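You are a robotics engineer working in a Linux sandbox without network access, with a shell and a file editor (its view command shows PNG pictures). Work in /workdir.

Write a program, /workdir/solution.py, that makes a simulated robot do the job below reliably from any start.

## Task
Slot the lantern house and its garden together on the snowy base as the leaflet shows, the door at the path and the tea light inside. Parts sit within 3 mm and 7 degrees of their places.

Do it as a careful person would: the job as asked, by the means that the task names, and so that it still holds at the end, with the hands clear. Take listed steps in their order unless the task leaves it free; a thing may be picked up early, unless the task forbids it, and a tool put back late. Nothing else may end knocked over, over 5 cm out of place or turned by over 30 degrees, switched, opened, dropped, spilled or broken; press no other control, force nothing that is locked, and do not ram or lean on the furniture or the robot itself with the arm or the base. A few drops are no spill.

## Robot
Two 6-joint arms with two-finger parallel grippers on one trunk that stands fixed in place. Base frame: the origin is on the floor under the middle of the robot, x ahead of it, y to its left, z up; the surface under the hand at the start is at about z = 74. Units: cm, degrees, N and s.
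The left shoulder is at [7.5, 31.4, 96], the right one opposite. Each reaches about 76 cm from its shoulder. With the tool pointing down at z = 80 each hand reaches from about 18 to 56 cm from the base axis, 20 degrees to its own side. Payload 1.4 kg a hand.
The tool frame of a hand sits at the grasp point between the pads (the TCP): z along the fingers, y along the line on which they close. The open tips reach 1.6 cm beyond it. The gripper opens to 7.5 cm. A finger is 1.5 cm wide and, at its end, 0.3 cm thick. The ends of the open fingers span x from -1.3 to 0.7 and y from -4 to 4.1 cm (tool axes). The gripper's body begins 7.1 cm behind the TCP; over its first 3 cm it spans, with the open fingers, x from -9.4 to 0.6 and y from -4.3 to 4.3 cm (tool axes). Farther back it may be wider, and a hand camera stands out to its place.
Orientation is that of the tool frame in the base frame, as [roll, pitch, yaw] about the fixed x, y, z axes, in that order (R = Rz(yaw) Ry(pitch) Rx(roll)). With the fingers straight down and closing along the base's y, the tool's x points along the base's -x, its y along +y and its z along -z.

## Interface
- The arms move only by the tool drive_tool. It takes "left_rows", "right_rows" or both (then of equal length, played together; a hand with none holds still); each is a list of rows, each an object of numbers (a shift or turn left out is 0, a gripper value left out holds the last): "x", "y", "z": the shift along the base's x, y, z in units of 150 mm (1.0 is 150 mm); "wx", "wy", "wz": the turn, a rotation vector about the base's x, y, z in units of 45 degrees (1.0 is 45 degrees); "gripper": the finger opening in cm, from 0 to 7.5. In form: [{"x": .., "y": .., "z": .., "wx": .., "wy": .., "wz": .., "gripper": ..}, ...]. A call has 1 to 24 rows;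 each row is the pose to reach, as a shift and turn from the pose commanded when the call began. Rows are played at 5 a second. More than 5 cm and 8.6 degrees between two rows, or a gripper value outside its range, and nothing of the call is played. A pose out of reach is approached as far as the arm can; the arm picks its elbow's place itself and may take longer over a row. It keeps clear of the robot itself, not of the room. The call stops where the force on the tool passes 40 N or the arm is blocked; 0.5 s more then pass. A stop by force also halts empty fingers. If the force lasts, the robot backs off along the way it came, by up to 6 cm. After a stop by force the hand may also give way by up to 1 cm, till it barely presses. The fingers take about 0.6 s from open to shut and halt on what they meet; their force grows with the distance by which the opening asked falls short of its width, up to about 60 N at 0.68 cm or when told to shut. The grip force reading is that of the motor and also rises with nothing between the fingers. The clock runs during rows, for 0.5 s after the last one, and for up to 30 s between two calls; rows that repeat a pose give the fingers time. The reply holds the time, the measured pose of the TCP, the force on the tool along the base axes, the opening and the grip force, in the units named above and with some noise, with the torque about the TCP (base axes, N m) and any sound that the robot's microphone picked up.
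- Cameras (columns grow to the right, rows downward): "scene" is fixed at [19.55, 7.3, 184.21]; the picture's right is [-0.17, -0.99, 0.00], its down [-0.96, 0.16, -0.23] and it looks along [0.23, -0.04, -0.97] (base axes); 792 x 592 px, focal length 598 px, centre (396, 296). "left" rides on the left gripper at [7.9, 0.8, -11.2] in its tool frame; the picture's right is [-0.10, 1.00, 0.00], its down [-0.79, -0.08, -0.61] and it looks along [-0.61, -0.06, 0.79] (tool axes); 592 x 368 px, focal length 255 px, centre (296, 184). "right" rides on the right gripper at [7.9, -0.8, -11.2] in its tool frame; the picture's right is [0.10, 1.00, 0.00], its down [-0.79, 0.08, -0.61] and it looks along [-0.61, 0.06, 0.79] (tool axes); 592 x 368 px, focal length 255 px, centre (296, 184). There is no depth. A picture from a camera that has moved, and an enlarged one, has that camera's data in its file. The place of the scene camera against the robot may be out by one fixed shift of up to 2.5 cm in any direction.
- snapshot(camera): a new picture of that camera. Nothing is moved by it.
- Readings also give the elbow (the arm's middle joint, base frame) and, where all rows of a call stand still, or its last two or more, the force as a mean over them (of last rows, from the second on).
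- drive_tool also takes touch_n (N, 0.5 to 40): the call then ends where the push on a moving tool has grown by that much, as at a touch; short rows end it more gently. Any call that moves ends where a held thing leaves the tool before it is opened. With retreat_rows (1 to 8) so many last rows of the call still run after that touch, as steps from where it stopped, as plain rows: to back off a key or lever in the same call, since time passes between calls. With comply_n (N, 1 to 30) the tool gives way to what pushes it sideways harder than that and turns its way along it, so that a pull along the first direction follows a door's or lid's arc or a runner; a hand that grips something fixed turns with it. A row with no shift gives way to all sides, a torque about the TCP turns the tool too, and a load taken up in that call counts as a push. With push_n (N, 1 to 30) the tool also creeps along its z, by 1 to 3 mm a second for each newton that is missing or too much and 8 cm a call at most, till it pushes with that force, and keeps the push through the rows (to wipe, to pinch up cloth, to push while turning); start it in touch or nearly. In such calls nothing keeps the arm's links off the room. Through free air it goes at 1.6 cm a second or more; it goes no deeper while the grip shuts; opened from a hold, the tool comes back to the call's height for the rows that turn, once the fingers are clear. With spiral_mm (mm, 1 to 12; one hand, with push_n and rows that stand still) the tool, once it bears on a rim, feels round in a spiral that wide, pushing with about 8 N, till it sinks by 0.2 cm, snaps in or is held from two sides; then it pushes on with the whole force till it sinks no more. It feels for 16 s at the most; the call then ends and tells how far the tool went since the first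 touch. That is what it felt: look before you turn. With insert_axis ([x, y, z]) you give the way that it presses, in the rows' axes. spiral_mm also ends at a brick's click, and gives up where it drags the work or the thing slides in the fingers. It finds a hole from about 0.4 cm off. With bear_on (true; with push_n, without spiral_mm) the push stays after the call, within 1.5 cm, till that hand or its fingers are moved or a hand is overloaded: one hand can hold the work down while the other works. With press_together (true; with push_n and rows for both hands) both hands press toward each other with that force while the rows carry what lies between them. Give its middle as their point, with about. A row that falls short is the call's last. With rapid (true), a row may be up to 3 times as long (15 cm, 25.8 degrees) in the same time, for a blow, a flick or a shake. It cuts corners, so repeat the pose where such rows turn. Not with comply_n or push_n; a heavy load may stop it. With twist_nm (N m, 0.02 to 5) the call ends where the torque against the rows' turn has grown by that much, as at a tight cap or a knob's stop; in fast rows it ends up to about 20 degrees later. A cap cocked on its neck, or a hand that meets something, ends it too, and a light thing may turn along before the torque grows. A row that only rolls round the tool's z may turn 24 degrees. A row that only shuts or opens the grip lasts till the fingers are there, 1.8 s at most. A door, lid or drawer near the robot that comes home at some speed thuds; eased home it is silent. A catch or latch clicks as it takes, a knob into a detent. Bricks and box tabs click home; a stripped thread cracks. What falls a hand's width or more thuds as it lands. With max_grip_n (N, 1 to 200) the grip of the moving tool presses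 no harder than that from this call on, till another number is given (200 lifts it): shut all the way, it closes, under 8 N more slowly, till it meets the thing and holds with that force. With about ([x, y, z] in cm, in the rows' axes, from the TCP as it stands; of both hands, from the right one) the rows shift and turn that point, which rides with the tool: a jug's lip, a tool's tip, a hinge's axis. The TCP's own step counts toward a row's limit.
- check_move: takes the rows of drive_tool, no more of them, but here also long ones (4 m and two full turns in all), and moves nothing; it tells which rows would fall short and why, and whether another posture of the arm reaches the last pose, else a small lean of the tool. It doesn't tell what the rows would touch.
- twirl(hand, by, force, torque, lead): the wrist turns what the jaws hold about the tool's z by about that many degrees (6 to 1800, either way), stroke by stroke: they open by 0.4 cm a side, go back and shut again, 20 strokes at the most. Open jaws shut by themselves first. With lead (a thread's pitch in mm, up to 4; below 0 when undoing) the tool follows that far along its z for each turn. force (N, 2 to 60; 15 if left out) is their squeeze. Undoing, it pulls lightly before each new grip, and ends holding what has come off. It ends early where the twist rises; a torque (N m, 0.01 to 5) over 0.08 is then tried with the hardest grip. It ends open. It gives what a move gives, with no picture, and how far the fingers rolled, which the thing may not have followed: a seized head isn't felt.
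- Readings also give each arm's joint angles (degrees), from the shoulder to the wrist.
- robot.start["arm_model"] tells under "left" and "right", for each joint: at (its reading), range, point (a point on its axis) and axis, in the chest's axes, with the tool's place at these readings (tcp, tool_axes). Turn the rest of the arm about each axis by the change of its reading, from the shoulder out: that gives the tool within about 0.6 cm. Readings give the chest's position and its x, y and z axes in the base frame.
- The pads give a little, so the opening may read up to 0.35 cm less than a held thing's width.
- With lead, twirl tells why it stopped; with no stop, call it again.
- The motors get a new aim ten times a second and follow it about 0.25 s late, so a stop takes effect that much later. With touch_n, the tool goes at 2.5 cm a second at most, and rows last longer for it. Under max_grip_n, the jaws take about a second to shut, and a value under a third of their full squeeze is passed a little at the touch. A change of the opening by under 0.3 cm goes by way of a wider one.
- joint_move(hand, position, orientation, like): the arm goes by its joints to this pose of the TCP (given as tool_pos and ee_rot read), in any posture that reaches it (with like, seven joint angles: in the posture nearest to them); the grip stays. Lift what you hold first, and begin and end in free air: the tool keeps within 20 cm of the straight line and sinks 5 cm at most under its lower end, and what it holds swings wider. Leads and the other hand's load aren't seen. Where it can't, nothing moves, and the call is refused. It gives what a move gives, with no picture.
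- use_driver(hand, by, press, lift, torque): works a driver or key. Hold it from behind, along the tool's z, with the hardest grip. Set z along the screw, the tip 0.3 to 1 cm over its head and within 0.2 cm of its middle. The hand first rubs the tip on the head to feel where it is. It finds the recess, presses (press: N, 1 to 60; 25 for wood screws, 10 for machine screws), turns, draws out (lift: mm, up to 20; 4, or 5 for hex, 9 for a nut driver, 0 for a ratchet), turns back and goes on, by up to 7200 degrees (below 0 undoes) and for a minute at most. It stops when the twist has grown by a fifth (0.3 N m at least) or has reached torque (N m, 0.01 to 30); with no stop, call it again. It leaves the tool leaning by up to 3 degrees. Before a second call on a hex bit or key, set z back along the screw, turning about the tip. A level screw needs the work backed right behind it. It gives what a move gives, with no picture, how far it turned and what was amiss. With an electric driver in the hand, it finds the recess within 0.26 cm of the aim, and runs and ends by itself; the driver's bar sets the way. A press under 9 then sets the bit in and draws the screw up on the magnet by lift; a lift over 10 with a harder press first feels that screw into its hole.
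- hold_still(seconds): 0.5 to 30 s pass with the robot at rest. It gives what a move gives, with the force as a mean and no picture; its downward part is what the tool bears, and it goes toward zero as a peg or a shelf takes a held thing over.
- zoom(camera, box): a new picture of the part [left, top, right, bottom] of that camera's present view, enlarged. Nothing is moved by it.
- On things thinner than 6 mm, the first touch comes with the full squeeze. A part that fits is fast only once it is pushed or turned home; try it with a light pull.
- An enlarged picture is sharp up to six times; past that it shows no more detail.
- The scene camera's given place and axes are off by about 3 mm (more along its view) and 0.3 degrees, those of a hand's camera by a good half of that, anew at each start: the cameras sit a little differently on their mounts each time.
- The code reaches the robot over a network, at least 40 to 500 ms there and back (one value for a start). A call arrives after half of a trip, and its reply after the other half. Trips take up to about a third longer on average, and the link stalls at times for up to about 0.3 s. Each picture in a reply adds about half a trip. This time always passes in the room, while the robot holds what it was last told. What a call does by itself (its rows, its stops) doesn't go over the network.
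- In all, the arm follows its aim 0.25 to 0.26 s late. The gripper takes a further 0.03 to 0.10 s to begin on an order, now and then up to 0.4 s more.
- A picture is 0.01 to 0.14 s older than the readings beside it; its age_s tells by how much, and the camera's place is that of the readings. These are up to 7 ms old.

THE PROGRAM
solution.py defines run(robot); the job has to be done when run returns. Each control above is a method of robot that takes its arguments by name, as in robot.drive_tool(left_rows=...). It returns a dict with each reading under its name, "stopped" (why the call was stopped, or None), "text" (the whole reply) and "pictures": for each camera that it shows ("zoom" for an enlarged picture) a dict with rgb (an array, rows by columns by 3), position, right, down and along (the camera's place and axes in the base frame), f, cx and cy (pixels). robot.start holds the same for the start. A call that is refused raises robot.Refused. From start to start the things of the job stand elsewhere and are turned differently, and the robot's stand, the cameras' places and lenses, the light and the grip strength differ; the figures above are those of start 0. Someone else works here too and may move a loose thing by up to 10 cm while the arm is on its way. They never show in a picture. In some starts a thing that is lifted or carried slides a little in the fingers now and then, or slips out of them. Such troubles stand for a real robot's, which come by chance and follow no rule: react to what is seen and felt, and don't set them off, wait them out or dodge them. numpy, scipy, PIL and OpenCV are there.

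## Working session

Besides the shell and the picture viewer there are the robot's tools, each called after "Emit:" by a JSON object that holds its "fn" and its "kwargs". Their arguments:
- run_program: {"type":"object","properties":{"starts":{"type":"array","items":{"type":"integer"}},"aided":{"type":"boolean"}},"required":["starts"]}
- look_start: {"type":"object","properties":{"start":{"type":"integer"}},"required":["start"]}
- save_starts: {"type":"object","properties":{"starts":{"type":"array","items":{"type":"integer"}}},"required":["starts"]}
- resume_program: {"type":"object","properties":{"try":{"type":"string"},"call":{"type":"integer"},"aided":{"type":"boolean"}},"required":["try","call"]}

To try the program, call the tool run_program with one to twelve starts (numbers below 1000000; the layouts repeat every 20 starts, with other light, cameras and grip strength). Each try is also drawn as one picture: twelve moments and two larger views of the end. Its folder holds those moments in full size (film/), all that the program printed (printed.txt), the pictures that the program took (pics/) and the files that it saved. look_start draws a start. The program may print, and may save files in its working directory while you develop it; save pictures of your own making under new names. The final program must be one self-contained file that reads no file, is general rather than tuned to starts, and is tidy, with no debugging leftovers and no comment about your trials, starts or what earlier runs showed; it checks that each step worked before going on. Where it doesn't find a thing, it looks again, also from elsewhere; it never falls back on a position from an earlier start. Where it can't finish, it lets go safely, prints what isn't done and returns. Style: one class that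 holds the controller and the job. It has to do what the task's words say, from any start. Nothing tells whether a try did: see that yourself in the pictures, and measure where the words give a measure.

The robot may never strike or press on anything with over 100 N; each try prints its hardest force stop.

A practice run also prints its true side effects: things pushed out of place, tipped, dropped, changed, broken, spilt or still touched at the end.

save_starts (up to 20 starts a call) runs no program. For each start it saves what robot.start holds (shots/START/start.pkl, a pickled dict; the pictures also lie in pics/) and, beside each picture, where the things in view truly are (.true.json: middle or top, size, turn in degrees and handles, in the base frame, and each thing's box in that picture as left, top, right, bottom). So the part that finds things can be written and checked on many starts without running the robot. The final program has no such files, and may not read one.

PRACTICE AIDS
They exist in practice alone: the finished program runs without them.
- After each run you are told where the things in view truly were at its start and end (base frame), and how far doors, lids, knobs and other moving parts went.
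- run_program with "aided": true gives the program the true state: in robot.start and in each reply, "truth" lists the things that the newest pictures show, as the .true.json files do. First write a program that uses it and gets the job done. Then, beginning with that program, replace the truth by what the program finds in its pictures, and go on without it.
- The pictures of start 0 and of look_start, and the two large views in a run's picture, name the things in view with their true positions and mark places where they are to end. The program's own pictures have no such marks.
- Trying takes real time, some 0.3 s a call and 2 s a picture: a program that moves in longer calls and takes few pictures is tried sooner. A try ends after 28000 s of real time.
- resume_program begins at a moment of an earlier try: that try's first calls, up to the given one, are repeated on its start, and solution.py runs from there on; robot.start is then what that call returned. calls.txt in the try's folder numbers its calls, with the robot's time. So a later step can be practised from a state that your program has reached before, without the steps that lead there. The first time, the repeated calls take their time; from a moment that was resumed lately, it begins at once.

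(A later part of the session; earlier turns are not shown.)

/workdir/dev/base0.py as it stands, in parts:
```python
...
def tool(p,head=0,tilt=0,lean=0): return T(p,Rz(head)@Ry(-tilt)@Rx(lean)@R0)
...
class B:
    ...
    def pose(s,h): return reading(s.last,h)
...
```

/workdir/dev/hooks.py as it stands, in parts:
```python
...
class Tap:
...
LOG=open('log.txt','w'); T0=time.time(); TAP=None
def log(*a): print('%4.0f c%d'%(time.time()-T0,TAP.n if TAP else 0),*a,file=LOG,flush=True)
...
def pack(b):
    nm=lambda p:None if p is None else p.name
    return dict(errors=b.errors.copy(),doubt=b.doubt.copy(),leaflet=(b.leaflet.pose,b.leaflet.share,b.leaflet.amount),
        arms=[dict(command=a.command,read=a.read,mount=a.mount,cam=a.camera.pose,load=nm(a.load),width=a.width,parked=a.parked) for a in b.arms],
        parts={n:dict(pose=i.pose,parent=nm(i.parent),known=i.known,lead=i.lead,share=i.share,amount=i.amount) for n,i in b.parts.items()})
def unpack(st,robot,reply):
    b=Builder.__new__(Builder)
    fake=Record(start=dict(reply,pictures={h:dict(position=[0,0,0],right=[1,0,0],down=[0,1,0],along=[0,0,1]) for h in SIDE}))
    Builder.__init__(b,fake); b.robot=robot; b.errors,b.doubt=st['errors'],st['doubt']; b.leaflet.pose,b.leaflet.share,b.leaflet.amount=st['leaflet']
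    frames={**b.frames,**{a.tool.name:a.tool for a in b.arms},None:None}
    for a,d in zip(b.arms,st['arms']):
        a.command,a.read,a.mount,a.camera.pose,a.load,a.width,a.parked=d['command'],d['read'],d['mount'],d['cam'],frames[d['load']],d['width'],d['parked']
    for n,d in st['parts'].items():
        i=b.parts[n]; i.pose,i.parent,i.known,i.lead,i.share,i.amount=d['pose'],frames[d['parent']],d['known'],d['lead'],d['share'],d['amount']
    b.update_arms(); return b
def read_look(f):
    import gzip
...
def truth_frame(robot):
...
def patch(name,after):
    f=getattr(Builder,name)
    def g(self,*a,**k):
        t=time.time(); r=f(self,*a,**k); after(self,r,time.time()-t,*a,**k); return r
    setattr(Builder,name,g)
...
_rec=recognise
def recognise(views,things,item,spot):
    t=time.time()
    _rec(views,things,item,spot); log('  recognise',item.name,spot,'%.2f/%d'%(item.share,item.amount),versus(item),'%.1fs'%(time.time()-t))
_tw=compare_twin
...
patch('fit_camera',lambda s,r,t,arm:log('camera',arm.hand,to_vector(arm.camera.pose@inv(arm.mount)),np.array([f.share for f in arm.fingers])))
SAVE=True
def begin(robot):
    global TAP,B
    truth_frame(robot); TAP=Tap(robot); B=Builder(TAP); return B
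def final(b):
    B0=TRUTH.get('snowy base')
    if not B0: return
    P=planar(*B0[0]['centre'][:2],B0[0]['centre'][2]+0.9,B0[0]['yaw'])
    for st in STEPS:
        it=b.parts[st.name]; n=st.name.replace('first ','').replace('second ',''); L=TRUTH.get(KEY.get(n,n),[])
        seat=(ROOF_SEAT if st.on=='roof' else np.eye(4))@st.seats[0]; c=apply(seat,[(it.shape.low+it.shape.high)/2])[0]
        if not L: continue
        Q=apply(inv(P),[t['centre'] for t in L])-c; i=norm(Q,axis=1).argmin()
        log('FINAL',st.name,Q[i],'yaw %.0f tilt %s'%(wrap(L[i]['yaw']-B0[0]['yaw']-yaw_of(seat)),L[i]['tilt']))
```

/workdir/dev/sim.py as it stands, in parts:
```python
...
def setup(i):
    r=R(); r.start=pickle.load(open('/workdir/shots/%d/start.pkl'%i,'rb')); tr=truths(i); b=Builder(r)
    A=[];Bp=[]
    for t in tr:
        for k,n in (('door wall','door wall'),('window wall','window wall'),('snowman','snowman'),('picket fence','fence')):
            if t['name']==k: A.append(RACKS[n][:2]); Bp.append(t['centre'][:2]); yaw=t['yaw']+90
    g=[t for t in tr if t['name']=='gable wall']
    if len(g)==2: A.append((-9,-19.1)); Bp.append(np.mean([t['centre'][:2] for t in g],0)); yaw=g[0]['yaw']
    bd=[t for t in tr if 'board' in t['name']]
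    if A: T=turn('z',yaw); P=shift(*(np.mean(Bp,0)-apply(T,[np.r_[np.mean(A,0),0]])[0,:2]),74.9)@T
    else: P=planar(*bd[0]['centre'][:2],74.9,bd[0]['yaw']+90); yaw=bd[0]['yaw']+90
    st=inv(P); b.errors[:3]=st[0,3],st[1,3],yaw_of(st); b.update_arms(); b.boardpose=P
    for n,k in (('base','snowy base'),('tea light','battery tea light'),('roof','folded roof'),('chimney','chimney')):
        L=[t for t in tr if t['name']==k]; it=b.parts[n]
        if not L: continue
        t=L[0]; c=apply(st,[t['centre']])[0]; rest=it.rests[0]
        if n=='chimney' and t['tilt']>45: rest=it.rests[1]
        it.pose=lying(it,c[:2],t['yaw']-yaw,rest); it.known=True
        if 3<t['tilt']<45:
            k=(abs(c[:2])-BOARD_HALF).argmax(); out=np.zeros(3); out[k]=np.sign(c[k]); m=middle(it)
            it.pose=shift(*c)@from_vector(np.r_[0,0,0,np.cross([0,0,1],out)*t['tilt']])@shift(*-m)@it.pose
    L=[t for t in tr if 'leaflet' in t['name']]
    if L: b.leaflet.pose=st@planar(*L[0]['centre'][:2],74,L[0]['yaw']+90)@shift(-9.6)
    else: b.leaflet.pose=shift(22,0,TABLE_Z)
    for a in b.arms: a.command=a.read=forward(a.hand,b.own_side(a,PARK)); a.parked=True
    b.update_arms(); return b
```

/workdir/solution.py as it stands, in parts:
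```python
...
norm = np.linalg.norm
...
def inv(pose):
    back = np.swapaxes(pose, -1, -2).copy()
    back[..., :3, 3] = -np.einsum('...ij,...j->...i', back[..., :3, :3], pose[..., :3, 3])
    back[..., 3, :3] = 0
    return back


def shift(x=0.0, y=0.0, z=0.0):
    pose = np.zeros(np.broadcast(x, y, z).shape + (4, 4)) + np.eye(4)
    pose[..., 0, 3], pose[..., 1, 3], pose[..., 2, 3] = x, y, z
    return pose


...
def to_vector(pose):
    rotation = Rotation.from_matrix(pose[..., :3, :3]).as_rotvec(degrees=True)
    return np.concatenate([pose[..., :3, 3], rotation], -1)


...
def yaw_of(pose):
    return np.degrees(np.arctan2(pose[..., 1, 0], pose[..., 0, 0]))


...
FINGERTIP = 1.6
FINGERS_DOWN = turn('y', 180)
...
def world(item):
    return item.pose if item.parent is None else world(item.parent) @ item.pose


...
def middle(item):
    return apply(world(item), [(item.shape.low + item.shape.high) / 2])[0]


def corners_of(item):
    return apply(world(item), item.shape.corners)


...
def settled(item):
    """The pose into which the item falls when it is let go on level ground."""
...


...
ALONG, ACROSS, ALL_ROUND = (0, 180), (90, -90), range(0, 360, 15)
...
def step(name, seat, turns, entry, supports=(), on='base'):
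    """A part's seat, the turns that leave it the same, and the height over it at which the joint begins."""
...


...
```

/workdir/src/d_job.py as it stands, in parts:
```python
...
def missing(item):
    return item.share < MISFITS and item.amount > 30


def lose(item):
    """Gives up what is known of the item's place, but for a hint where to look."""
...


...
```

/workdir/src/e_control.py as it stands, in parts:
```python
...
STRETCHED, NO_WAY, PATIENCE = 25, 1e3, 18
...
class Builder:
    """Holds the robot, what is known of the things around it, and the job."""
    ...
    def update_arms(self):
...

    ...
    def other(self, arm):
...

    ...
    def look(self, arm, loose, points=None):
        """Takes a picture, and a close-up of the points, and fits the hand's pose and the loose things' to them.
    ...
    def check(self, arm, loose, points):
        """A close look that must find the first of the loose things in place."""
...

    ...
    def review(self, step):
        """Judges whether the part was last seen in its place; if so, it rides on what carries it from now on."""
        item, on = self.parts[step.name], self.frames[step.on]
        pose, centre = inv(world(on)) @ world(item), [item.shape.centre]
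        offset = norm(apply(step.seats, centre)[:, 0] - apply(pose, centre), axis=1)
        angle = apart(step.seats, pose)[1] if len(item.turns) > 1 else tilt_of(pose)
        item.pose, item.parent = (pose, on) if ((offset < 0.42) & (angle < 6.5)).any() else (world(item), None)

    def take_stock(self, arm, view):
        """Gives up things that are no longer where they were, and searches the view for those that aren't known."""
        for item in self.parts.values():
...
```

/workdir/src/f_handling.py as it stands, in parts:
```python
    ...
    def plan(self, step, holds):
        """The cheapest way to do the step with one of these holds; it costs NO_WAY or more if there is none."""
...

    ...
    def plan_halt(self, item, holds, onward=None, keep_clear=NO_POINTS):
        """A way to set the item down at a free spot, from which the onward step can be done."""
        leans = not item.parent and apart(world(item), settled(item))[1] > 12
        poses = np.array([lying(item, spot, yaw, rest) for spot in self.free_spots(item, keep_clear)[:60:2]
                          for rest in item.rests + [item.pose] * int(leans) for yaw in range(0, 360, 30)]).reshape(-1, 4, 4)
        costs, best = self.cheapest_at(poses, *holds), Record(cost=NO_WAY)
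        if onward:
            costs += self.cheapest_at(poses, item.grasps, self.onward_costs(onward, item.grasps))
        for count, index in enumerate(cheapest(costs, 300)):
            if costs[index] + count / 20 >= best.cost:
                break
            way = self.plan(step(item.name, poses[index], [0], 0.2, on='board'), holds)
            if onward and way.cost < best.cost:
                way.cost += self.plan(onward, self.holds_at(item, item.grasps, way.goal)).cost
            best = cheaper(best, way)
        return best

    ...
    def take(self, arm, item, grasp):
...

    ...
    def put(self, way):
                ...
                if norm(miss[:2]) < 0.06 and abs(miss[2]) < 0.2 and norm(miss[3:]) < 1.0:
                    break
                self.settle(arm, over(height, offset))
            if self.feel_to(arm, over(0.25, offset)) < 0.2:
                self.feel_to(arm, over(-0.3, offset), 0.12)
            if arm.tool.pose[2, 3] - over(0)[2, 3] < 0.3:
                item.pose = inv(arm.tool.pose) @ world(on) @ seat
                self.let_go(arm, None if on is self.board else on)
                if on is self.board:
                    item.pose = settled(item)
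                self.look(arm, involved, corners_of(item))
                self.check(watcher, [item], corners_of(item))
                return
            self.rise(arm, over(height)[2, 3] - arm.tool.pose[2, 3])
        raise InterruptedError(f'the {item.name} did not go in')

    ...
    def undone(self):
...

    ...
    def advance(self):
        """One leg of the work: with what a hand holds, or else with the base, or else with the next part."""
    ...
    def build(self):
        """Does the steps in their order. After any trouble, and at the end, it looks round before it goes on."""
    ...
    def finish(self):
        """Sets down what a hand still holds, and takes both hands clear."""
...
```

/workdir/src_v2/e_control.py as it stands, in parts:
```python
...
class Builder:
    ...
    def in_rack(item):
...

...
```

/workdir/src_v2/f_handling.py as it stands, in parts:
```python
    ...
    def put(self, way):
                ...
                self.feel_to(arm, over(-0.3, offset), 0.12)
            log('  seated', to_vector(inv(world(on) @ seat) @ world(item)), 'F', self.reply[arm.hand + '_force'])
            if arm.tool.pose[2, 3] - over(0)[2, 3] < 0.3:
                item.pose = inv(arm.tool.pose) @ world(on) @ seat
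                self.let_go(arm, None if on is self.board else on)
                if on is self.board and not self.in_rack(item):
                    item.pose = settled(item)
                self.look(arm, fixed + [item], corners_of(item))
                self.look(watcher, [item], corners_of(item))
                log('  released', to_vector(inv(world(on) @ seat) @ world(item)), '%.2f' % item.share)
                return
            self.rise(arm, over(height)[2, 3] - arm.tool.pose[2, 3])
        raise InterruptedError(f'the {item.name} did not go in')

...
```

```bash
cd /workdir; sed -i '1i\\' src/f_handling.py; python3 - <<'EOF'
def edit(p,pairs):
    s=open(p).read()
    for a,b in pairs:
        assert a in s,(p,a)
        s=s.replace(a,b,1)
    open(p,'w').write(s)
edit('/workdir/src/f_handling.py',[
("""                if on is self.board:
                    item.pose = settled(item)""","""                if on is self.board and not in_rack(item):
                    item.pose = settled(item)"""),
("self.check(watcher, [item], corners_of(item))","self.look(watcher, [item], corners_of(item))"),
('''        """A way to set the item down at a free spot, from which the onward step can be done."""
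''','''        """A way to set the item down in its rack or at a free spot, from which the onward step can be done."""
        if item.flat:
            return self.plan(step(item.name, item.rack, ALONG, 0.8, on='board'), holds)
'''),
])
edit('/workdir/src/e_control.py',[
("""        item.pose, item.parent = (pose, on) if ((offset < 0.42) & (angle < 6.5)).any() else (world(item), None)
""","""        item.pose, item.parent = (pose, on) if ((offset < 0.42) & (angle < 6.5)).any() else (world(item), None)
        if missing(item):
            lose(item)
""")])
edit('/workdir/dev/hooks.py',[
("known=i.known,lead=i.lead","known=i.known,seen=i.seen,lead=i.lead"),
("return dict(errors=b.errors.copy(),","return dict(placed=b.base_placed,errors=b.errors.copy(),"),
("load=nm(a.load),width","load=nm(a.load),origin=a.origin,width"),
("    b.update_arms(); return b\n","        i.seen=d.get('seen',i.known or i.flat)\n    b.base_placed=st.get('placed',b.parts['tea light'].parent is not None)\n    for a,d in zip(b.arms,st['arms']): a.origin=d.get('origin')\n    b.update_arms(); return b\n"),
("""def recognise(views,things,item,spot):
    t=time.time()
    _rec(views,things,item,spot); log('  recognise',item.name,spot,""","""def recognise(views,things,item,poses,rise,rock):
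    t=time.time()
    _rec(views,things,item,poses,rise,rock); log('  recognise',item.name,len(poses),middle(item),"""),
("""SAVE=True
def begin(robot):
    global TAP,B
    truth_frame(robot); TAP=Tap(robot); B=Builder(TAP); return B
""","""SAVE=True
import builtins
def print(*a,**k):
    builtins.print(*a,**k)
    if LOG is not sys.stdout: log('NOTE',*a)
import sys
def before(name,first):
    f=getattr(Builder,name)
    def g(self,*a,**k): first(self,*a,**k); return f(self,*a,**k)
    setattr(Builder,name,g)
gv=lambda g:to_vector(g.pose@shift(z=FINGERTIP)@FINGERS_DOWN)
before('deliver',lambda s,item,w:log('STEP',item.name,w.step.on if w.step else 'HANDOVER',w.arm.hand,'%.1f'%w.cost,gv(w.grasp),'w %.1f'%w.grasp.width,*(() if w.step and w.step.on!='board' else (to_vector(w.goal),)),*(() if w.step else (gv(w.take),))))
before('carry_base',lambda s,w:log('STEP base',w.arm.hand,to_vector(w.path[0]),to_vector(w.path[-1])))
before('settle',lambda s,arm,goal:log('  hover',to_vector(inv(goal)@arm.tool.pose)))
before('survey',lambda s,*a:log('SURVEY',*a))
patch('feel_to',lambda s,r,t,arm,goal,*a:log('  feel left %.2f'%r,'F',s.reply[arm.hand+'_force']))
patch('set_fingers',lambda s,r,t,arm,o,*a:o==0 and log('  closed gap %.2f'%arm.gap))
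patch('plan_route',lambda s,r,t,st:(t>5 or r.cost>=NO_WAY) and log('  route',st.name,'%.1f'%r.cost,'%.0fs'%t))
def _rv(s,r,t,st):
    it=s.parts[st.name]; d=to_vector(inv(world(s.frames[st.on])@st.seats)@world(it))
    log('  released',st.name,d[norm(d,axis=1).argmin()],'%.2f/%d'%(it.share,it.amount),'SITS' if it.parent else 'not seated')
patch('review',_rv)
def _init(s,r,t,robot):
    global B; B=s
patch('__init__',_init)
_run=run
def run(robot):
    global TAP
    truth_frame(robot); TAP=Tap(robot)
    try: _run(TAP)
    except Exception: log(traceback.format_exc()); print('EXC')
    final(B)
def go_on(b,outlooks=0):
    b.get_ready=lambda:None
    if not outlooks:
        sv=b.survey
        def once(*a): b.survey=sv
        b.survey=once
    try: b.build()
    except InterruptedError as e: print('Stopping',e)
    b.finish(); print('undone',[e.name for e in b.undone()]); final(b)
"""),
])
EOF
cat > dev/make.sh <<'EOF'
#!/bin/bash
cd /workdir; cat src/[a-g]_*.py dev/hooks.py $1 > solution.py; python3 -m pyflakes solution.py 2>/dev/null | head; python3 -c "import ast;ast.parse(open('solution.py').read())"
EOF
cat > dev/plan_all.py <<'EOF'
import sys; sys.path.insert(0,'/workdir')
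from dev.sim import *
import time
def dry(b,out):
    def deliver(item,w):
        if w.step is None:
            out.append('{H%s%.0f}'%(w.arm.hand[0],w.cost)); t=b.other(w.arm); w.arm.load=None; t.load=item; t.width=w.take.width; item.parent=t.tool; item.pose=inv(w.take.pose); return
        out.append(('[%s %s%.0f]'%(item.name[:5],w.arm.hand[0],w.cost)) if w.step.on=='board' else '%s%.1f'%(w.arm.hand[0],w.cost))
        w.arm.load=None; item.parent=None; item.pose=w.goal; item.share=1
    def carry(w): b.base.pose=w.path[-1]; out.append('base %s (%d %d %d)'%(w.arm.hand[0],*b.base.pose[:2,3].round(),round(yaw_of(b.base.pose))))
    b.deliver=deliver; b.carry_base=carry
if __name__=='__main__':
  S.LOG=open('/dev/null','w')
  for i in map(int,sys.argv[1:]):
    b=setup(i); t=time.time(); out=[]; dry(b,out)
    for k in range(25):
        if not b.undone(): break
        try: b.advance()
        except InterruptedError as e: out.append('NONE %s'%e); break
    print(i,*out,'%.0fs'%(time.time()-t),flush=True)
EOF
sed -i 's/it.known=True$/it.known=it.seen=True/' dev/sim.py; dev/make.sh; export OMP_NUM_THREADS=1; time python3 dev/plan_all.py 0
```

```text
Traceback (most recent call last):
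  File "/workdir/dev/plan_all.py", line 18, in <module>
    try: b.advance()
         ~~~~~~~~~^^
  File "/workdir/solution.py", line 1886, in advance
    self.review(step)
    ~~~~~~~~~~~^^^^^^
  File "/workdir/solution.py", line 2021, in g
    t=time.time(); r=f(self,*a,**k); after(self,r,time.time()-t,*a,**k); return r
                                     ~~~~~^^^^^^^^^^^^^^^^^^^^^^^^^^^^^
  File "/workdir/solution.py", line 2064, in _rv
    log('  released',st.name,d[norm(d,axis=1).argmin()],'%.2f/%d'%(it.share,it.amount),'SITS' if it.parent else 'not seated')
    ~~~^^^^^^^^^^^^^^^^^^^^^^^^^^^^^^^^^^^^^^^^^^^^^^^^^^^^^^^^^^^^^^^^^^^^^^^^^^^^^^^^^^^^^^^^^^^^^^^^^^^^^^^^^^^^^^^^^^^^^^
  File "/workdir/solution.py", line 1950, in log
    def log(*a): print('%4.0f c%d'%(time.time()-T0,TAP.n if TAP else 0),*a,file=LOG,flush=True)
                 ~~~~~^^^^^^^^^^^^^^^^^^^^^^^^^^^^^^^^^^^^^^^^^^^^^^^^^^^^^^^^^^^^^^^^^^^^^^^^^
  File "/workdir/solution.py", line 2048, in print
    if LOG is not sys.stdout: log('NOTE',*a)
                              ~~~^^^^^^^^^^^
  File "/workdir/solution.py", line 1950, in log
    def log(*a): print('%4.0f c%d'%(time.time()-T0,TAP.n if TAP else 0),*a,file=LOG,flush=True)
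                 ~~~~~^^^^^^^^^^^^^^^^^^^^^^^^^^^^^^^^^^^^^^^^^^^^^^^^^^^^^^^^^^^^^^^^^^^^^^^^^
  File "/workdir/solution.py", line 2048, in print
    if LOG is not sys.stdout: log('NOTE',*a)
                              ~~~^^^^^^^^^^^
  File "/workdir/solution.py", line 1950, in log
    def log(*a): print('%4.0f c%d'%(time.time()-T0,TAP.n if TAP else 0),*a,file=LOG,flush=True)
                 ~~~~~^^^^^^^^^^^^^^^^^^^^^^^^^^^^^^^^^^^^^^^^^^^^^^^^^^^^^^^^^^^^^^^^^^^^^^^^^
  File "/workdir/solution.py", line 2048, in print
    if LOG is not sys.stdout: log('NOTE',*a)
                              ~~~^^^^^^^^^^^
  File "/workdir/solution.py", line 1950, in log
    def log(*a): print('%4.0f c%d'%(time.time()-T0,TAP.n if TAP else 0),*a,file=LOG,flush=True)
                 ~~~~~^^^^^^^^^^^^^^^^^^^^^^^^^^^^^^^^^^^^^^^^^^^^^^^^^^^^^^^^^^^^^^^^^^^^^^^^^
  File "/workdir/solution.py", line 2048, in print
    if LOG is not sys.stdout: log('NOTE',*a)
                              ~~~^^^^^^^^^^^
  File "/workdir/solution.py", line 1950, in log
    def log(*a): print('%4.0f c%d'%(time.time()-T0,TAP.n if TAP else 0),*a,file=LOG,flush=True)
                 ~~~~~^^^^^^^^^^^^^^^^^^^^^^^^^^^^^^^^^^^^^^^^^^^^^^^^^^^^^^^^^^^^^^^^^^^^^^^^^
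  File "/workdir/solution.py", line 2048, in print
    if LOG is not sys.stdout: log('NOTE',*a)
                              ~~~^^^^^^^^^^^
  File "/workdir/solution.py", line 1950, in log
    def log(*a): print('%4.0f c%d'%(time.time()-T0,TAP.n if TAP else 0),*a,file=LOG,flush=True)
                 ~~~~~^^^^^^^^^^^^^^^^^^^^^^^^^^^^^^^^^^^^^^^^^^^^^^^^^^^^^^^^^^^^^^^^^^^^^^^^^
  File "/workdir/solution.py", line 2048, in print
    if LOG is not sys.stdout: log('NOTE',*a)
                              ~~~^^^^^^^^^^^
  File "/workdir/solution.py", line 1950, in log
    def log(*a): print('%4.0f c%d'%(time.time()-T0,TAP.n if TAP else 0),*a,file=LOG,flush=True)
                 ~~~~~^^^^^^^^^^^^^^^^^^^^^^^^^^^^^^^^^^^^^^^^^^^^^^^^^^^^^^^^^^^^^^^^^^^^^^^^^
  File "/workdir/solution.py", line 2048, in print
    if LOG is not sys.stdout: log('NOTE',*a)
                              ~~~^^^^^^^^^^^
  File "/workdir/solution.py", line 1950, in log
    def log(*a): print('%4.0f c%d'%(time.time()-T0,TAP.n if TAP else 0),*a,file=LOG,flush=True)
                 ~~~~~^^^^^^^^^^^^^^^^^^^^^^^^^^^^^^^^^^^^^^^^^^^^^^^^^^^^^^^^^^^^^^^^^^^^^^^^^
  File "/workdir/solution.py", line 2048, in print
    if LOG is not sys.stdout: log('NOTE',*a)
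                              ~~~^^^^^^^^^^^
  File "/workdir/solution.py", line 1950, in log
    def log(*a): print('%4.0f c%d'%(time.time()-T0,TAP.n if TAP else 0),*a,file=LOG,flush=True)
                 ~~~~~^^^^^^^^^^^^^^^^^^^^^^^^^^^^^^^^^^^^^^^^^^^^^^^^^^^^^^^^^^^^^^^^^^^^^^^^^
  File "/workdir/solution.py", line 2048, in print
    if LOG is not sys.stdout: log('NOTE',*a)
                              ~~~^^^^^^^^^^^
  File "/workdir/solution.py", line 1950, in log
    def log(*a): print('%4.0f c%d'%(time.time()-T0,TAP.n if TAP else 0),*a,file=LOG,flush=True)
                 ~~~~~^^^^^^^^^^^^^^^^^^^^^^^^^^^^^^^^^^^^^^^^^^^^^^^^^^^^^^^^^^^^^^^^^^^^^^^^^
  File "/workdir/solution.py", line 2048, in print
    if LOG is not sys.stdout: log('NOTE',*a)
                              ~~~^^^^^^^^^^^
  File "/workdir/solution.py", line 1950, in log
    def log(*a): print('%4.0f c%d'%(time.time()-T0,TAP.n if TAP else 0),*a,file=LOG,flush=True)
                 ~~~~~^^^^^^^^^^^^^^^^^^^^^^^^^^^^^^^^^^^^^^^^^^^^^^^^^^^^^^^^^^^^^^^^^^^^^^^^^
  File "/workdir/solution.py", line 2048, in print
    if LOG is not sys.stdout: log('NOTE',*a)
                              ~~~^^^^^^^^^^^
  File "/workdir/solution.py", line 1950, in log
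    def log(*a): print('%4.0f c%d'%(time.time()-T0,TAP.n if TAP else 0),*a,file=LOG,flush=True)
                 ~~~~~^^^^^^^^^^^^^^^^^^^^^^^^^^^^^^^^^^^^^^^^^^^^^^^^^^^^^^^^^^^^^^^^^^^^^^^^^
  File "/workdir/solution.py", line 2048, in print
    if LOG is not sys.stdout: log('NOTE',*a)
                              ~~~^^^^^^^^^^^
  File "/workdir/solution.py", line 1950, in log
    def log(*a): print('%4.0f c%d'%(time.time()-T0,TAP.n if TAP else 0),*a,file=LOG,flush=True)
                 ~~~~~^^^^^^^^^^^^^^^^^^^^^^^^^^^^^^^^^^^^^^^^^^^^^^^^^^^^^^^^^^^^^^^^^^^^^^^^^
  File "/workdir/solution.py", line 2048, in print
    if LOG is not sys.stdout: log('NOTE',*a)
                              ~~~^^^^^^^^^^^
  File "/workdir/solution.py", line 1950, in log
    def log(*a): print('%4.0f c%d'%(time.time()-T0,TAP.n if TAP else 0),*a,file=LOG,flush=True)
                 ~~~~~^^^^^^^^^^^^^^^^^^^^^^^^^^^^^^^^^^^^^^^^^^^^^^^^^^^^^^^^^^^^^^^^^^^^^^^^^
  File "/workdir/solution.py", line 2048, in print
    if LOG is not sys.stdout: log('NOTE',*a)
                              ~~~^^^^^^^^^^^
  File "/workdir/solution.py", line 1950, in log
    def log(*a): print('%4.0f c%d'%(time.time()-T0,TAP.n if TAP else 0),*a,file=LOG,flush=True)
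                 ~~~~~^^^^^^^^^^^^^^^^^^^^^^^^^^^^^^^^^^^^^^^^^^^^^^^^^^^^^^^^^^^^^^^^^^^^^^^^^
  File "/workdir/solution.py", line 2048, in print
    if LOG is not sys.stdout: log('NOTE',*a)
                              ~~~^^^^^^^^^^^
  File "/workdir/solution.py", line 1950, in log
    def log(*a): print('%4.0f c%d'%(time.time()-T0,TAP.n if TAP else 0),*a,file=LOG,flush=True)
                 ~~~~~^^^^^^^^^^^^^^^^^^^^^^^^^^^^^^^^^^^^^^^^^^^^^^^^^^^^^^^^^^^^^^^^^^^^^^^^^
  File "/workdir/solution.py", line 2048, in print
    if LOG is not sys.stdout: log('NOTE',*a)
                              ~~~^^^^^^^^^^^
  File "/workdir/solution.py", line 1950, in log
    def log(*a): print('%4.0f c%d'%(time.time()-T0,TAP.n if TAP else 0),*a,file=LOG,flush=True)
                 ~~~~~^^^^^^^^^^^^^^^^^^^^^^^^^^^^^^^^^^^^^^^^^^^^^^^^^^^^^^^^^^^^^^^^^^^^^^^^^
  File "/workdir/solution.py", line 2048, in print
    if LOG is not sys.stdout: log('NOTE',*a)
                              ~~~^^^^^^^^^^^
  File "/workdir/solution.py", line 1950, in log
    def log(*a): print('%4.0f c%d'%(time.time()-T0,TAP.n if TAP else 0),*a,file=LOG,flush=True)
                 ~~~~~^^^^^^^^^^^^^^^^^^^^^^^^^^^^^^^^^^^^^^^^^^^^^^^^^^^^^^^^^^^^^^^^^^^^^^^^^
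  File "/workdir/solution.py", line 2048, in print
    if LOG is not sys.stdout: log('NOTE',*a)
                              ~~~^^^^^^^^^^^
  File "/workdir/solution.py", line 1950, in log
    def log(*a): print('%4.0f c%d'%(time.time()-T0,TAP.n if TAP else 0),*a,file=LOG,flush=True)
                 ~~~~~^^^^^^^^^^^^^^^^^^^^^^^^^^^^^^^^^^^^^^^^^^^^^^^^^^^^^^^^^^^^^^^^^^^^^^^^^
  File "/workdir/solution.py", line 2048, in print
    if LOG is not sys.stdout: log('NOTE',*a)
                              ~~~^^^^^^^^^^^
  File "/workdir/solution.py", line 1950, in log
    def log(*a): print('%4.0f c%d'%(time.time()-T0,TAP.n if TAP else 0),*a,file=LOG,flush=True)
                 ~~~~~^^^^^^^^^^^^^^^^^^^^^^^^^^^^^^^^^^^^^^^^^^^^^^^^^^^^^^^^^^^^^^^^^^^^^^^^^
  File "/workdir/solution.py", line 2048, in print
    if LOG is not sys.stdout: log('NOTE',*a)
                              ~~~^^^^^^^^^^^
  File "/workdir/solution.py", line 1950, in log
    def log(*a): print('%4.0f c%d'%(time.time()-T0,TAP.n if TAP else 0),*a,file=LOG,flush=True)
                 ~~~~~^^^^^^^^^^^^^^^^^^^^^^^^^^^^^^^^^^^^^^^^^^^^^^^^^^^^^^^^^^^^^^^^^^^^^^^^^
  File "/workdir/solution.py", line 2048, in print
    if LOG is not sys.stdout: log('NOTE',*a)
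                              ~~~^^^^^^^^^^^
  File "/workdir/solution.py", line 1950, in log
    def log(*a): print('%4.0f c%d'%(time.time()-T0,TAP.n if TAP else 0),*a,file=LOG,flush=True)
                 ~~~~~^^^^^^^^^^^^^^^^^^^^^^^^^^^^^^^^^^^^^^^^^^^^^^^^^^^^^^^^^^^^^^^^^^^^^^^^^
  File "/workdir/solution.py", line 2048, in print
    if LOG is not sys.stdout: log('NOTE',*a)
                              ~~~^^^^^^^^^^^
  File "/workdir/solution.py", line 1950, in log
    def log(*a): print('%4.0f c%d'%(time.time()-T0,TAP.n if TAP else 0),*a,file=LOG,flush=True)
                 ~~~~~^^^^^^^^^^^^^^^^^^^^^^^^^^^^^^^^^^^^^^^^^^^^^^^^^^^^^^^^^^^^^^^^^^^^^^^^^
  File "/workdir/solution.py", line 2048, in print
    if LOG is not sys.stdout: log('NOTE',*a)
                              ~~~^^^^^^^^^^^
  File "/workdir/solution.py", line 1950, in log
    def log(*a): print('%4.0f c%d'%(time.time()-T0,TAP.n if TAP else 0),*a,file=LOG,flush=True)
                 ~~~~~^^^^^^^^^^^^^^^^^^^^^^^^^^^^^^^^^^^^^^^^^^^^^^^^^^^^^^^^^^^^^^^^^^^^^^^^^
  File "/workdir/solution.py", line 2048, in print
    if LOG is not sys.stdout: log('NOTE',*a)
                              ~~~^^^^^^^^^^^
  File "/workdir/solution.py", line 1950, in log
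    def log(*a): print('%4.0f c%d'%(time.time()-T0,TAP.n if TAP else 0),*a,file=LOG,flush=True)
                 ~~~~~^^^^^^^^^^^^^^^^^^^^^^^^^^^^^^^^^^^^^^^^^^^^^^^^^^^^^^^^^^^^^^^^^^^^^^^^^
  File "/workdir/solution.py", line 2048, in print
    if LOG is not sys.stdout: log('NOTE',*a)
                              ~~~^^^^^^^^^^^
  File "/workdir/solution.py", line 1950, in log
    def log(*a): print('%4.0f c%d'%(time.time()-T0,TAP.n if TAP else 0),*a,file=LOG,flush=True)
                 ~~~~~^^^^^^^^^^^^^^^^^^^^^^^^^^^^^^^^^^^^^^^^^^^^^^^^^^^^^^^^^^^^^^^^^^^^^^^^^
  File "/workdir/solution.py", line 2048, in print
    if LOG is not sys.stdout: log('NOTE',*a)
                              ~~~^^^^^^^^^^^
  File "/workdir/solution.py", line 1950, in log
    def log(*a): print('%4.0f c%d'%(time.time()-T0,TAP.n if TAP else 0),*a,file=LOG,flush=True)
                 ~~~~~^^^^^^^^^^^^^^^^^^^^^^^^^^^^^^^^^^^^^^^^^^^^^^^^^^^^^^^^^^^^^^^^^^^^^^^^^
  File "/workdir/solution.py", line 2048, in print
    if LOG is not sys.stdout: log('NOTE',*a)
                              ~~~^^^^^^^^^^^
  File "/workdir/solution.py", line 1950, in log
    def log(*a): print('%4.0f c%d'%(time.time()-T0,TAP.n if TAP else 0),*a,file=LOG,flush=True)
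                 ~~~~~^^^^^^^^^^^^^^^^^^^^^^^^^^^^^^^^^^^^^^^^^^^^^^^^^^^^^^^^^^^^^^^^^^^^^^^^^
  File "/workdir/solution.py", line 2048, in print
    if LOG is not sys.stdout: log('NOTE',*a)
                              ~~~^^^^^^^^^^^
  File "/workdir/solution.py", line 1950, in log
    def log(*a): print('%4.0f c%d'%(time.time()-T0,TAP.n if TAP else 0),*a,file=LOG,flush=True)
                 ~~~~~^^^^^^^^^^^^^^^^^^^^^^^^^^^^^^^^^^^^^^^^^^^^^^^^^^^^^^^^^^^^^^^^^^^^^^^^^
  File "/workdir/solution.py", line 2048, in print
    if LOG is not sys.stdout: log('NOTE',*a)
                              ~~~^^^^^^^^^^^
  File "/workdir/solution.py", line 1950, in log
    def log(*a): print('%4.0f c%d'%(time.time()-T0,TAP.n if TAP else 0),*a,file=LOG,flush=True)
                 ~~~~~^^^^^^^^^^^^^^^^^^^^^^^^^^^^^^^^^^^^^^^^^^^^^^^^^^^^^^^^^^^^^^^^^^^^^^^^^
  File "/workdir/solution.py", line 2048, in print
    if LOG is not sys.stdout: log('NOTE',*a)
                              ~~~^^^^^^^^^^^
  File "/workdir/solution.py", line 1950, in log
    def log(*a): print('%4.0f c%d'%(time.time()-T0,TAP.n if TAP else 0),*a,file=LOG,flush=True)
                 ~~~~~^^^^^^^^^^^^^^^^^^^^^^^^^^^^^^^^^^^^^^^^^^^^^^^^^^^^^^^^^^^^^^^^^^^^^^^^^
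  File "/workdir/solution.py", line 2048, in print
    if LOG is not sys.stdout: log('NOTE',*a)
                              ~~~^^^^^^^^^^^
  File "/workdir/solution.py", line 1950, in log
    def log(*a): print('%4.0f c%d'%(time.time()-T0,TAP.n if TAP else 0),*a,file=LOG,flush=True)
                 ~~~~~^^^^^^^^^^^^^^^^^^^^^^^^^^^^^^^^^^^^^^^^^^^^^^^^^^^^^^^^^^^^^^^^^^^^^^^^^
  File "/workdir/solution.py", line 2048, in print
    if LOG is not sys.stdout: log('NOTE',*a)
                              ~~~^^^^^^^^^^^
  File "/workdir/solution.py", line 1950, in log
    def log(*a): print('%4.0f c%d'%(time.time()-T0,TAP.n if TAP else 0),*a,file=LOG,flush=True)
                 ~~~~~^^^^^^^^^^^^^^^^^^^^^^^^^^^^^^^^^^^^^^^^^^^^^^^^^^^^^^^^^^^^^^^^^^^^^^^^^
  File "/workdir/solution.py", line 2048, in print
    if LOG is not sys.stdout: log('NOTE',*a)
                              ~~~^^^^^^^^^^^
  File "/workdir/solution.py", line 1950, in log
    def log(*a): print('%4.0f c%d'%(time.time()-T0,TAP.n if TAP else 0),*a,file=LOG,flush=True)
                 ~~~~~^^^^^^^^^^^^^^^^^^^^^^^^^^^^^^^^^^^^^^^^^^^^^^^^^^^^^^^^^^^^^^^^^^^^^^^^^
  File "/workdir/solution.py", line 2048, in print
    if LOG is not sys.stdout: log('NOTE',*a)
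                              ~~~^^^^^^^^^^^
  File "/workdir/solution.py", line 1950, in log
    def log(*a): print('%4.0f c%d'%(time.time()-T0,TAP.n if TAP else 0),*a,file=LOG,flush=True)
                 ~~~~~^^^^^^^^^^^^^^^^^^^^^^^^^^^^^^^^^^^^^^^^^^^^^^^^^^^^^^^^^^^^^^^^^^^^^^^^^
  File "/workdir/solution.py", line 2048, in print
    if LOG is not sys.stdout: log('NOTE',*a)
                              ~~~^^^^^^^^^^^
  File "/workdir/solution.py", line 1950, in log
    def log(*a): print('%4.0f c%d'%(time.time()-T0,TAP.n if TAP else 0),*a,file=LOG,flush=True)
                 ~~~~~^^^^^^^^^^^^^^^^^^^^^^^^^^^^^^^^^^^^^^^^^^^^^^^^^^^^^^^^^^^^^^^^^^^^^^^^^
  File "/workdir/solution.py", line 2048, in print
    if LOG is not sys.stdout: log('NOTE',*a)
                              ~~~^^^^^^^^^^^
  File "/workdir/solution.py", line 1950, in log
    def log(*a): print('%4.0f c%d'%(time.time()-T0,TAP.n if TAP else 0),*a,file=LOG,flush=True)
                 ~~~~~^^^^^^^^^^^^^^^^^^^^^^^^^^^^^^^^^^^^^^^^^^^^^^^^^^^^^^^^^^^^^^^^^^^^^^^^^
  File "/workdir/solution.py", line 2048, in print
    if LOG is not sys.stdout: log('NOTE',*a)
                              ~~~^^^^^^^^^^^
  File "/workdir/solution.py", line 1950, in log
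    def log(*a): print('%4.0f c%d'%(time.time()-T0,TAP.n if TAP else 0),*a,file=LOG,flush=True)
< truncated lines 238-2772 >
...if LOG is not sys.stdout: log('NOTE',*a)
                              ~~~^^^^^^^^^^^
  File "/workdir/solution.py", line 1950, in log
    def log(*a): print('%4.0f c%d'%(time.time()-T0,TAP.n if TAP else 0),*a,file=LOG,flush=True)
                 ~~~~~^^^^^^^^^^^^^^^^^^^^^^^^^^^^^^^^^^^^^^^^^^^^^^^^^^^^^^^^^^^^^^^^^^^^^^^^^
  File "/workdir/solution.py", line 2048, in print
    if LOG is not sys.stdout: log('NOTE',*a)
                              ~~~^^^^^^^^^^^
  File "/workdir/solution.py", line 1950, in log
    def log(*a): print('%4.0f c%d'%(time.time()-T0,TAP.n if TAP else 0),*a,file=LOG,flush=True)
                 ~~~~~^^^^^^^^^^^^^^^^^^^^^^^^^^^^^^^^^^^^^^^^^^^^^^^^^^^^^^^^^^^^^^^^^^^^^^^^^
  File "/workdir/solution.py", line 2048, in print
    if LOG is not sys.stdout: log('NOTE',*a)
                              ~~~^^^^^^^^^^^
  File "/workdir/solution.py", line 1950, in log
    def log(*a): print('%4.0f c%d'%(time.time()-T0,TAP.n if TAP else 0),*a,file=LOG,flush=True)
                 ~~~~~^^^^^^^^^^^^^^^^^^^^^^^^^^^^^^^^^^^^^^^^^^^^^^^^^^^^^^^^^^^^^^^^^^^^^^^^^
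  File "/workdir/solution.py", line 2048, in print
    if LOG is not sys.stdout: log('NOTE',*a)
                              ~~~^^^^^^^^^^^
  File "/workdir/solution.py", line 1950, in log
    def log(*a): print('%4.0f c%d'%(time.time()-T0,TAP.n if TAP else 0),*a,file=LOG,flush=True)
                 ~~~~~^^^^^^^^^^^^^^^^^^^^^^^^^^^^^^^^^^^^^^^^^^^^^^^^^^^^^^^^^^^^^^^^^^^^^^^^^
  File "/workdir/solution.py", line 2048, in print
    if LOG is not sys.stdout: log('NOTE',*a)
                              ~~~^^^^^^^^^^^
  File "/workdir/solution.py", line 1950, in log
    def log(*a): print('%4.0f c%d'%(time.time()-T0,TAP.n if TAP else 0),*a,file=LOG,flush=True)
                 ~~~~~^^^^^^^^^^^^^^^^^^^^^^^^^^^^^^^^^^^^^^^^^^^^^^^^^^^^^^^^^^^^^^^^^^^^^^^^^
  File "/workdir/solution.py", line 2048, in print
    if LOG is not sys.stdout: log('NOTE',*a)
                              ~~~^^^^^^^^^^^
  File "/workdir/solution.py", line 1950, in log
    def log(*a): print('%4.0f c%d'%(time.time()-T0,TAP.n if TAP else 0),*a,file=LOG,flush=True)
                 ~~~~~^^^^^^^^^^^^^^^^^^^^^^^^^^^^^^^^^^^^^^^^^^^^^^^^^^^^^^^^^^^^^^^^^^^^^^^^^
  File "/workdir/solution.py", line 2048, in print
    if LOG is not sys.stdout: log('NOTE',*a)
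                              ~~~^^^^^^^^^^^
  File "/workdir/solution.py", line 1950, in log
    def log(*a): print('%4.0f c%d'%(time.time()-T0,TAP.n if TAP else 0),*a,file=LOG,flush=True)
                 ~~~~~^^^^^^^^^^^^^^^^^^^^^^^^^^^^^^^^^^^^^^^^^^^^^^^^^^^^^^^^^^^^^^^^^^^^^^^^^
  File "/workdir/solution.py", line 2048, in print
    if LOG is not sys.stdout: log('NOTE',*a)
                              ~~~^^^^^^^^^^^
  File "/workdir/solution.py", line 1950, in log
    def log(*a): print('%4.0f c%d'%(time.time()-T0,TAP.n if TAP else 0),*a,file=LOG,flush=True)
                 ~~~~~^^^^^^^^^^^^^^^^^^^^^^^^^^^^^^^^^^^^^^^^^^^^^^^^^^^^^^^^^^^^^^^^^^^^^^^^^
  File "/workdir/solution.py", line 2048, in print
    if LOG is not sys.stdout: log('NOTE',*a)
                              ~~~^^^^^^^^^^^
  File "/workdir/solution.py", line 1950, in log
    def log(*a): print('%4.0f c%d'%(time.time()-T0,TAP.n if TAP else 0),*a,file=LOG,flush=True)
                 ~~~~~^^^^^^^^^^^^^^^^^^^^^^^^^^^^^^^^^^^^^^^^^^^^^^^^^^^^^^^^^^^^^^^^^^^^^^^^^
  File "/workdir/solution.py", line 2048, in print
    if LOG is not sys.stdout: log('NOTE',*a)
                              ~~~^^^^^^^^^^^
  File "/workdir/solution.py", line 1950, in log
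    def log(*a): print('%4.0f c%d'%(time.time()-T0,TAP.n if TAP else 0),*a,file=LOG,flush=True)
                 ~~~~~^^^^^^^^^^^^^^^^^^^^^^^^^^^^^^^^^^^^^^^^^^^^^^^^^^^^^^^^^^^^^^^^^^^^^^^^^
  File "/workdir/solution.py", line 2048, in print
    if LOG is not sys.stdout: log('NOTE',*a)
                              ~~~^^^^^^^^^^^
  File "/workdir/solution.py", line 1950, in log
    def log(*a): print('%4.0f c%d'%(time.time()-T0,TAP.n if TAP else 0),*a,file=LOG,flush=True)
                 ~~~~~^^^^^^^^^^^^^^^^^^^^^^^^^^^^^^^^^^^^^^^^^^^^^^^^^^^^^^^^^^^^^^^^^^^^^^^^^
  File "/workdir/solution.py", line 2048, in print
    if LOG is not sys.stdout: log('NOTE',*a)
                              ~~~^^^^^^^^^^^
  File "/workdir/solution.py", line 1950, in log
    def log(*a): print('%4.0f c%d'%(time.time()-T0,TAP.n if TAP else 0),*a,file=LOG,flush=True)
                 ~~~~~^^^^^^^^^^^^^^^^^^^^^^^^^^^^^^^^^^^^^^^^^^^^^^^^^^^^^^^^^^^^^^^^^^^^^^^^^
  File "/workdir/solution.py", line 2048, in print
    if LOG is not sys.stdout: log('NOTE',*a)
                              ~~~^^^^^^^^^^^
  File "/workdir/solution.py", line 1950, in log
    def log(*a): print('%4.0f c%d'%(time.time()-T0,TAP.n if TAP else 0),*a,file=LOG,flush=True)
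                 ~~~~~^^^^^^^^^^^^^^^^^^^^^^^^^^^^^^^^^^^^^^^^^^^^^^^^^^^^^^^^^^^^^^^^^^^^^^^^^
  File "/workdir/solution.py", line 2048, in print
    if LOG is not sys.stdout: log('NOTE',*a)
                              ~~~^^^^^^^^^^^
  File "/workdir/solution.py", line 1950, in log
    def log(*a): print('%4.0f c%d'%(time.time()-T0,TAP.n if TAP else 0),*a,file=LOG,flush=True)
                 ~~~~~^^^^^^^^^^^^^^^^^^^^^^^^^^^^^^^^^^^^^^^^^^^^^^^^^^^^^^^^^^^^^^^^^^^^^^^^^
  File "/workdir/solution.py", line 2048, in print
    if LOG is not sys.stdout: log('NOTE',*a)
                              ~~~^^^^^^^^^^^
  File "/workdir/solution.py", line 1950, in log
    def log(*a): print('%4.0f c%d'%(time.time()-T0,TAP.n if TAP else 0),*a,file=LOG,flush=True)
                 ~~~~~^^^^^^^^^^^^^^^^^^^^^^^^^^^^^^^^^^^^^^^^^^^^^^^^^^^^^^^^^^^^^^^^^^^^^^^^^
  File "/workdir/solution.py", line 2048, in print
    if LOG is not sys.stdout: log('NOTE',*a)
                              ~~~^^^^^^^^^^^
  File "/workdir/solution.py", line 1950, in log
    def log(*a): print('%4.0f c%d'%(time.time()-T0,TAP.n if TAP else 0),*a,file=LOG,flush=True)
                 ~~~~~^^^^^^^^^^^^^^^^^^^^^^^^^^^^^^^^^^^^^^^^^^^^^^^^^^^^^^^^^^^^^^^^^^^^^^^^^
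  File "/workdir/solution.py", line 2048, in print
    if LOG is not sys.stdout: log('NOTE',*a)
                              ~~~^^^^^^^^^^^
  File "/workdir/solution.py", line 1950, in log
    def log(*a): print('%4.0f c%d'%(time.time()-T0,TAP.n if TAP else 0),*a,file=LOG,flush=True)
                 ~~~~~^^^^^^^^^^^^^^^^^^^^^^^^^^^^^^^^^^^^^^^^^^^^^^^^^^^^^^^^^^^^^^^^^^^^^^^^^
  File "/workdir/solution.py", line 2048, in print
    if LOG is not sys.stdout: log('NOTE',*a)
                              ~~~^^^^^^^^^^^
  File "/workdir/solution.py", line 1950, in log
    def log(*a): print('%4.0f c%d'%(time.time()-T0,TAP.n if TAP else 0),*a,file=LOG,flush=True)
                 ~~~~~^^^^^^^^^^^^^^^^^^^^^^^^^^^^^^^^^^^^^^^^^^^^^^^^^^^^^^^^^^^^^^^^^^^^^^^^^
  File "/workdir/solution.py", line 2048, in print
    if LOG is not sys.stdout: log('NOTE',*a)
                              ~~~^^^^^^^^^^^
  File "/workdir/solution.py", line 1950, in log
    def log(*a): print('%4.0f c%d'%(time.time()-T0,TAP.n if TAP else 0),*a,file=LOG,flush=True)
                 ~~~~~^^^^^^^^^^^^^^^^^^^^^^^^^^^^^^^^^^^^^^^^^^^^^^^^^^^^^^^^^^^^^^^^^^^^^^^^^
  File "/workdir/solution.py", line 2048, in print
    if LOG is not sys.stdout: log('NOTE',*a)
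                              ~~~^^^^^^^^^^^
  File "/workdir/solution.py", line 1950, in log
    def log(*a): print('%4.0f c%d'%(time.time()-T0,TAP.n if TAP else 0),*a,file=LOG,flush=True)
                 ~~~~~^^^^^^^^^^^^^^^^^^^^^^^^^^^^^^^^^^^^^^^^^^^^^^^^^^^^^^^^^^^^^^^^^^^^^^^^^
  File "/workdir/solution.py", line 2048, in print
    if LOG is not sys.stdout: log('NOTE',*a)
                              ~~~^^^^^^^^^^^
  File "/workdir/solution.py", line 1950, in log
    def log(*a): print('%4.0f c%d'%(time.time()-T0,TAP.n if TAP else 0),*a,file=LOG,flush=True)
                 ~~~~~^^^^^^^^^^^^^^^^^^^^^^^^^^^^^^^^^^^^^^^^^^^^^^^^^^^^^^^^^^^^^^^^^^^^^^^^^
  File "/workdir/solution.py", line 2048, in print
    if LOG is not sys.stdout: log('NOTE',*a)
                              ~~~^^^^^^^^^^^
  File "/workdir/solution.py", line 1950, in log
    def log(*a): print('%4.0f c%d'%(time.time()-T0,TAP.n if TAP else 0),*a,file=LOG,flush=True)
                 ~~~~~^^^^^^^^^^^^^^^^^^^^^^^^^^^^^^^^^^^^^^^^^^^^^^^^^^^^^^^^^^^^^^^^^^^^^^^^^
  File "/workdir/solution.py", line 2048, in print
    if LOG is not sys.stdout: log('NOTE',*a)
                              ~~~^^^^^^^^^^^
  File "/workdir/solution.py", line 1950, in log
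    def log(*a): print('%4.0f c%d'%(time.time()-T0,TAP.n if TAP else 0),*a,file=LOG,flush=True)
                 ~~~~~^^^^^^^^^^^^^^^^^^^^^^^^^^^^^^^^^^^^^^^^^^^^^^^^^^^^^^^^^^^^^^^^^^^^^^^^^
  File "/workdir/solution.py", line 2048, in print
    if LOG is not sys.stdout: log('NOTE',*a)
                              ~~~^^^^^^^^^^^
  File "/workdir/solution.py", line 1950, in log
    def log(*a): print('%4.0f c%d'%(time.time()-T0,TAP.n if TAP else 0),*a,file=LOG,flush=True)
                 ~~~~~^^^^^^^^^^^^^^^^^^^^^^^^^^^^^^^^^^^^^^^^^^^^^^^^^^^^^^^^^^^^^^^^^^^^^^^^^
  File "/workdir/solution.py", line 2048, in print
    if LOG is not sys.stdout: log('NOTE',*a)
                              ~~~^^^^^^^^^^^
  File "/workdir/solution.py", line 1950, in log
    def log(*a): print('%4.0f c%d'%(time.time()-T0,TAP.n if TAP else 0),*a,file=LOG,flush=True)
                 ~~~~~^^^^^^^^^^^^^^^^^^^^^^^^^^^^^^^^^^^^^^^^^^^^^^^^^^^^^^^^^^^^^^^^^^^^^^^^^
  File "/workdir/solution.py", line 2048, in print
    if LOG is not sys.stdout: log('NOTE',*a)
                              ~~~^^^^^^^^^^^
  File "/workdir/solution.py", line 1950, in log
    def log(*a): print('%4.0f c%d'%(time.time()-T0,TAP.n if TAP else 0),*a,file=LOG,flush=True)
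                 ~~~~~^^^^^^^^^^^^^^^^^^^^^^^^^^^^^^^^^^^^^^^^^^^^^^^^^^^^^^^^^^^^^^^^^^^^^^^^^
  File "/workdir/solution.py", line 2048, in print
    if LOG is not sys.stdout: log('NOTE',*a)
                              ~~~^^^^^^^^^^^
  File "/workdir/solution.py", line 1950, in log
    def log(*a): print('%4.0f c%d'%(time.time()-T0,TAP.n if TAP else 0),*a,file=LOG,flush=True)
                 ~~~~~^^^^^^^^^^^^^^^^^^^^^^^^^^^^^^^^^^^^^^^^^^^^^^^^^^^^^^^^^^^^^^^^^^^^^^^^^
  File "/workdir/solution.py", line 2048, in print
    if LOG is not sys.stdout: log('NOTE',*a)
                              ~~~^^^^^^^^^^^
  File "/workdir/solution.py", line 1950, in log
    def log(*a): print('%4.0f c%d'%(time.time()-T0,TAP.n if TAP else 0),*a,file=LOG,flush=True)
                 ~~~~~^^^^^^^^^^^^^^^^^^^^^^^^^^^^^^^^^^^^^^^^^^^^^^^^^^^^^^^^^^^^^^^^^^^^^^^^^
  File "/workdir/solution.py", line 2048, in print
    if LOG is not sys.stdout: log('NOTE',*a)
                              ~~~^^^^^^^^^^^
  File "/workdir/solution.py", line 1950, in log
    def log(*a): print('%4.0f c%d'%(time.time()-T0,TAP.n if TAP else 0),*a,file=LOG,flush=True)
                 ~~~~~^^^^^^^^^^^^^^^^^^^^^^^^^^^^^^^^^^^^^^^^^^^^^^^^^^^^^^^^^^^^^^^^^^^^^^^^^
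  File "/workdir/solution.py", line 2048, in print
    if LOG is not sys.stdout: log('NOTE',*a)
                              ~~~^^^^^^^^^^^
  File "/workdir/solution.py", line 1950, in log
    def log(*a): print('%4.0f c%d'%(time.time()-T0,TAP.n if TAP else 0),*a,file=LOG,flush=True)
                 ~~~~~^^^^^^^^^^^^^^^^^^^^^^^^^^^^^^^^^^^^^^^^^^^^^^^^^^^^^^^^^^^^^^^^^^^^^^^^^
  File "/workdir/solution.py", line 2048, in print
    if LOG is not sys.stdout: log('NOTE',*a)
                              ~~~^^^^^^^^^^^
  File "/workdir/solution.py", line 1950, in log
    def log(*a): print('%4.0f c%d'%(time.time()-T0,TAP.n if TAP else 0),*a,file=LOG,flush=True)
                 ~~~~~^^^^^^^^^^^^^^^^^^^^^^^^^^^^^^^^^^^^^^^^^^^^^^^^^^^^^^^^^^^^^^^^^^^^^^^^^
  File "/workdir/solution.py", line 2048, in print
    if LOG is not sys.stdout: log('NOTE',*a)
                              ~~~^^^^^^^^^^^
  File "/workdir/solution.py", line 1950, in log
    def log(*a): print('%4.0f c%d'%(time.time()-T0,TAP.n if TAP else 0),*a,file=LOG,flush=True)
                 ~~~~~^^^^^^^^^^^^^^^^^^^^^^^^^^^^^^^^^^^^^^^^^^^^^^^^^^^^^^^^^^^^^^^^^^^^^^^^^
  File "/workdir/solution.py", line 2048, in print
    if LOG is not sys.stdout: log('NOTE',*a)
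                              ~~~^^^^^^^^^^^
  File "/workdir/solution.py", line 1950, in log
    def log(*a): print('%4.0f c%d'%(time.time()-T0,TAP.n if TAP else 0),*a,file=LOG,flush=True)
                 ~~~~~^^^^^^^^^^^^^^^^^^^^^^^^^^^^^^^^^^^^^^^^^^^^^^^^^^^^^^^^^^^^^^^^^^^^^^^^^
  File "/workdir/solution.py", line 2048, in print
    if LOG is not sys.stdout: log('NOTE',*a)
                              ~~~^^^^^^^^^^^
  File "/workdir/solution.py", line 1950, in log
    def log(*a): print('%4.0f c%d'%(time.time()-T0,TAP.n if TAP else 0),*a,file=LOG,flush=True)
                 ~~~~~^^^^^^^^^^^^^^^^^^^^^^^^^^^^^^^^^^^^^^^^^^^^^^^^^^^^^^^^^^^^^^^^^^^^^^^^^
  File "/workdir/solution.py", line 2047, in print
    builtins.print(*a,**k)
    ~~~~~~~~~~~~~~^^^^^^^^
    return array2string(a, max_line_width, precision, suppress_small, ' ', "")
    return _array2string(a, options, separator, prefix)
    return f(self, *args, **kwargs)
    format_function = _get_format_function(data, **options)
    return formatdict['float']()
           ~~~~~~~~~~~~~~~~~~~^^
    'float': lambda: FloatingFormat(
                     ~~~~~~~~~~~~~~^
        data, precision, floatmode, suppress, sign, legacy=legacy),
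        ^^^^^^^^^^^^^^^^^^^^^^^^^^^^^^^^^^^^^^^^^^^^^^^^^^^^^^^^^^
    self.fillFormat(data)
    ~~~~~~~~~~~~~~~^^^^^^
    max_val = np.max(abs_non_zero)
RecursionError: maximum recursion depth exceeded

real	0m16.938s
user	0m15.557s
sys	0m0.982s
```

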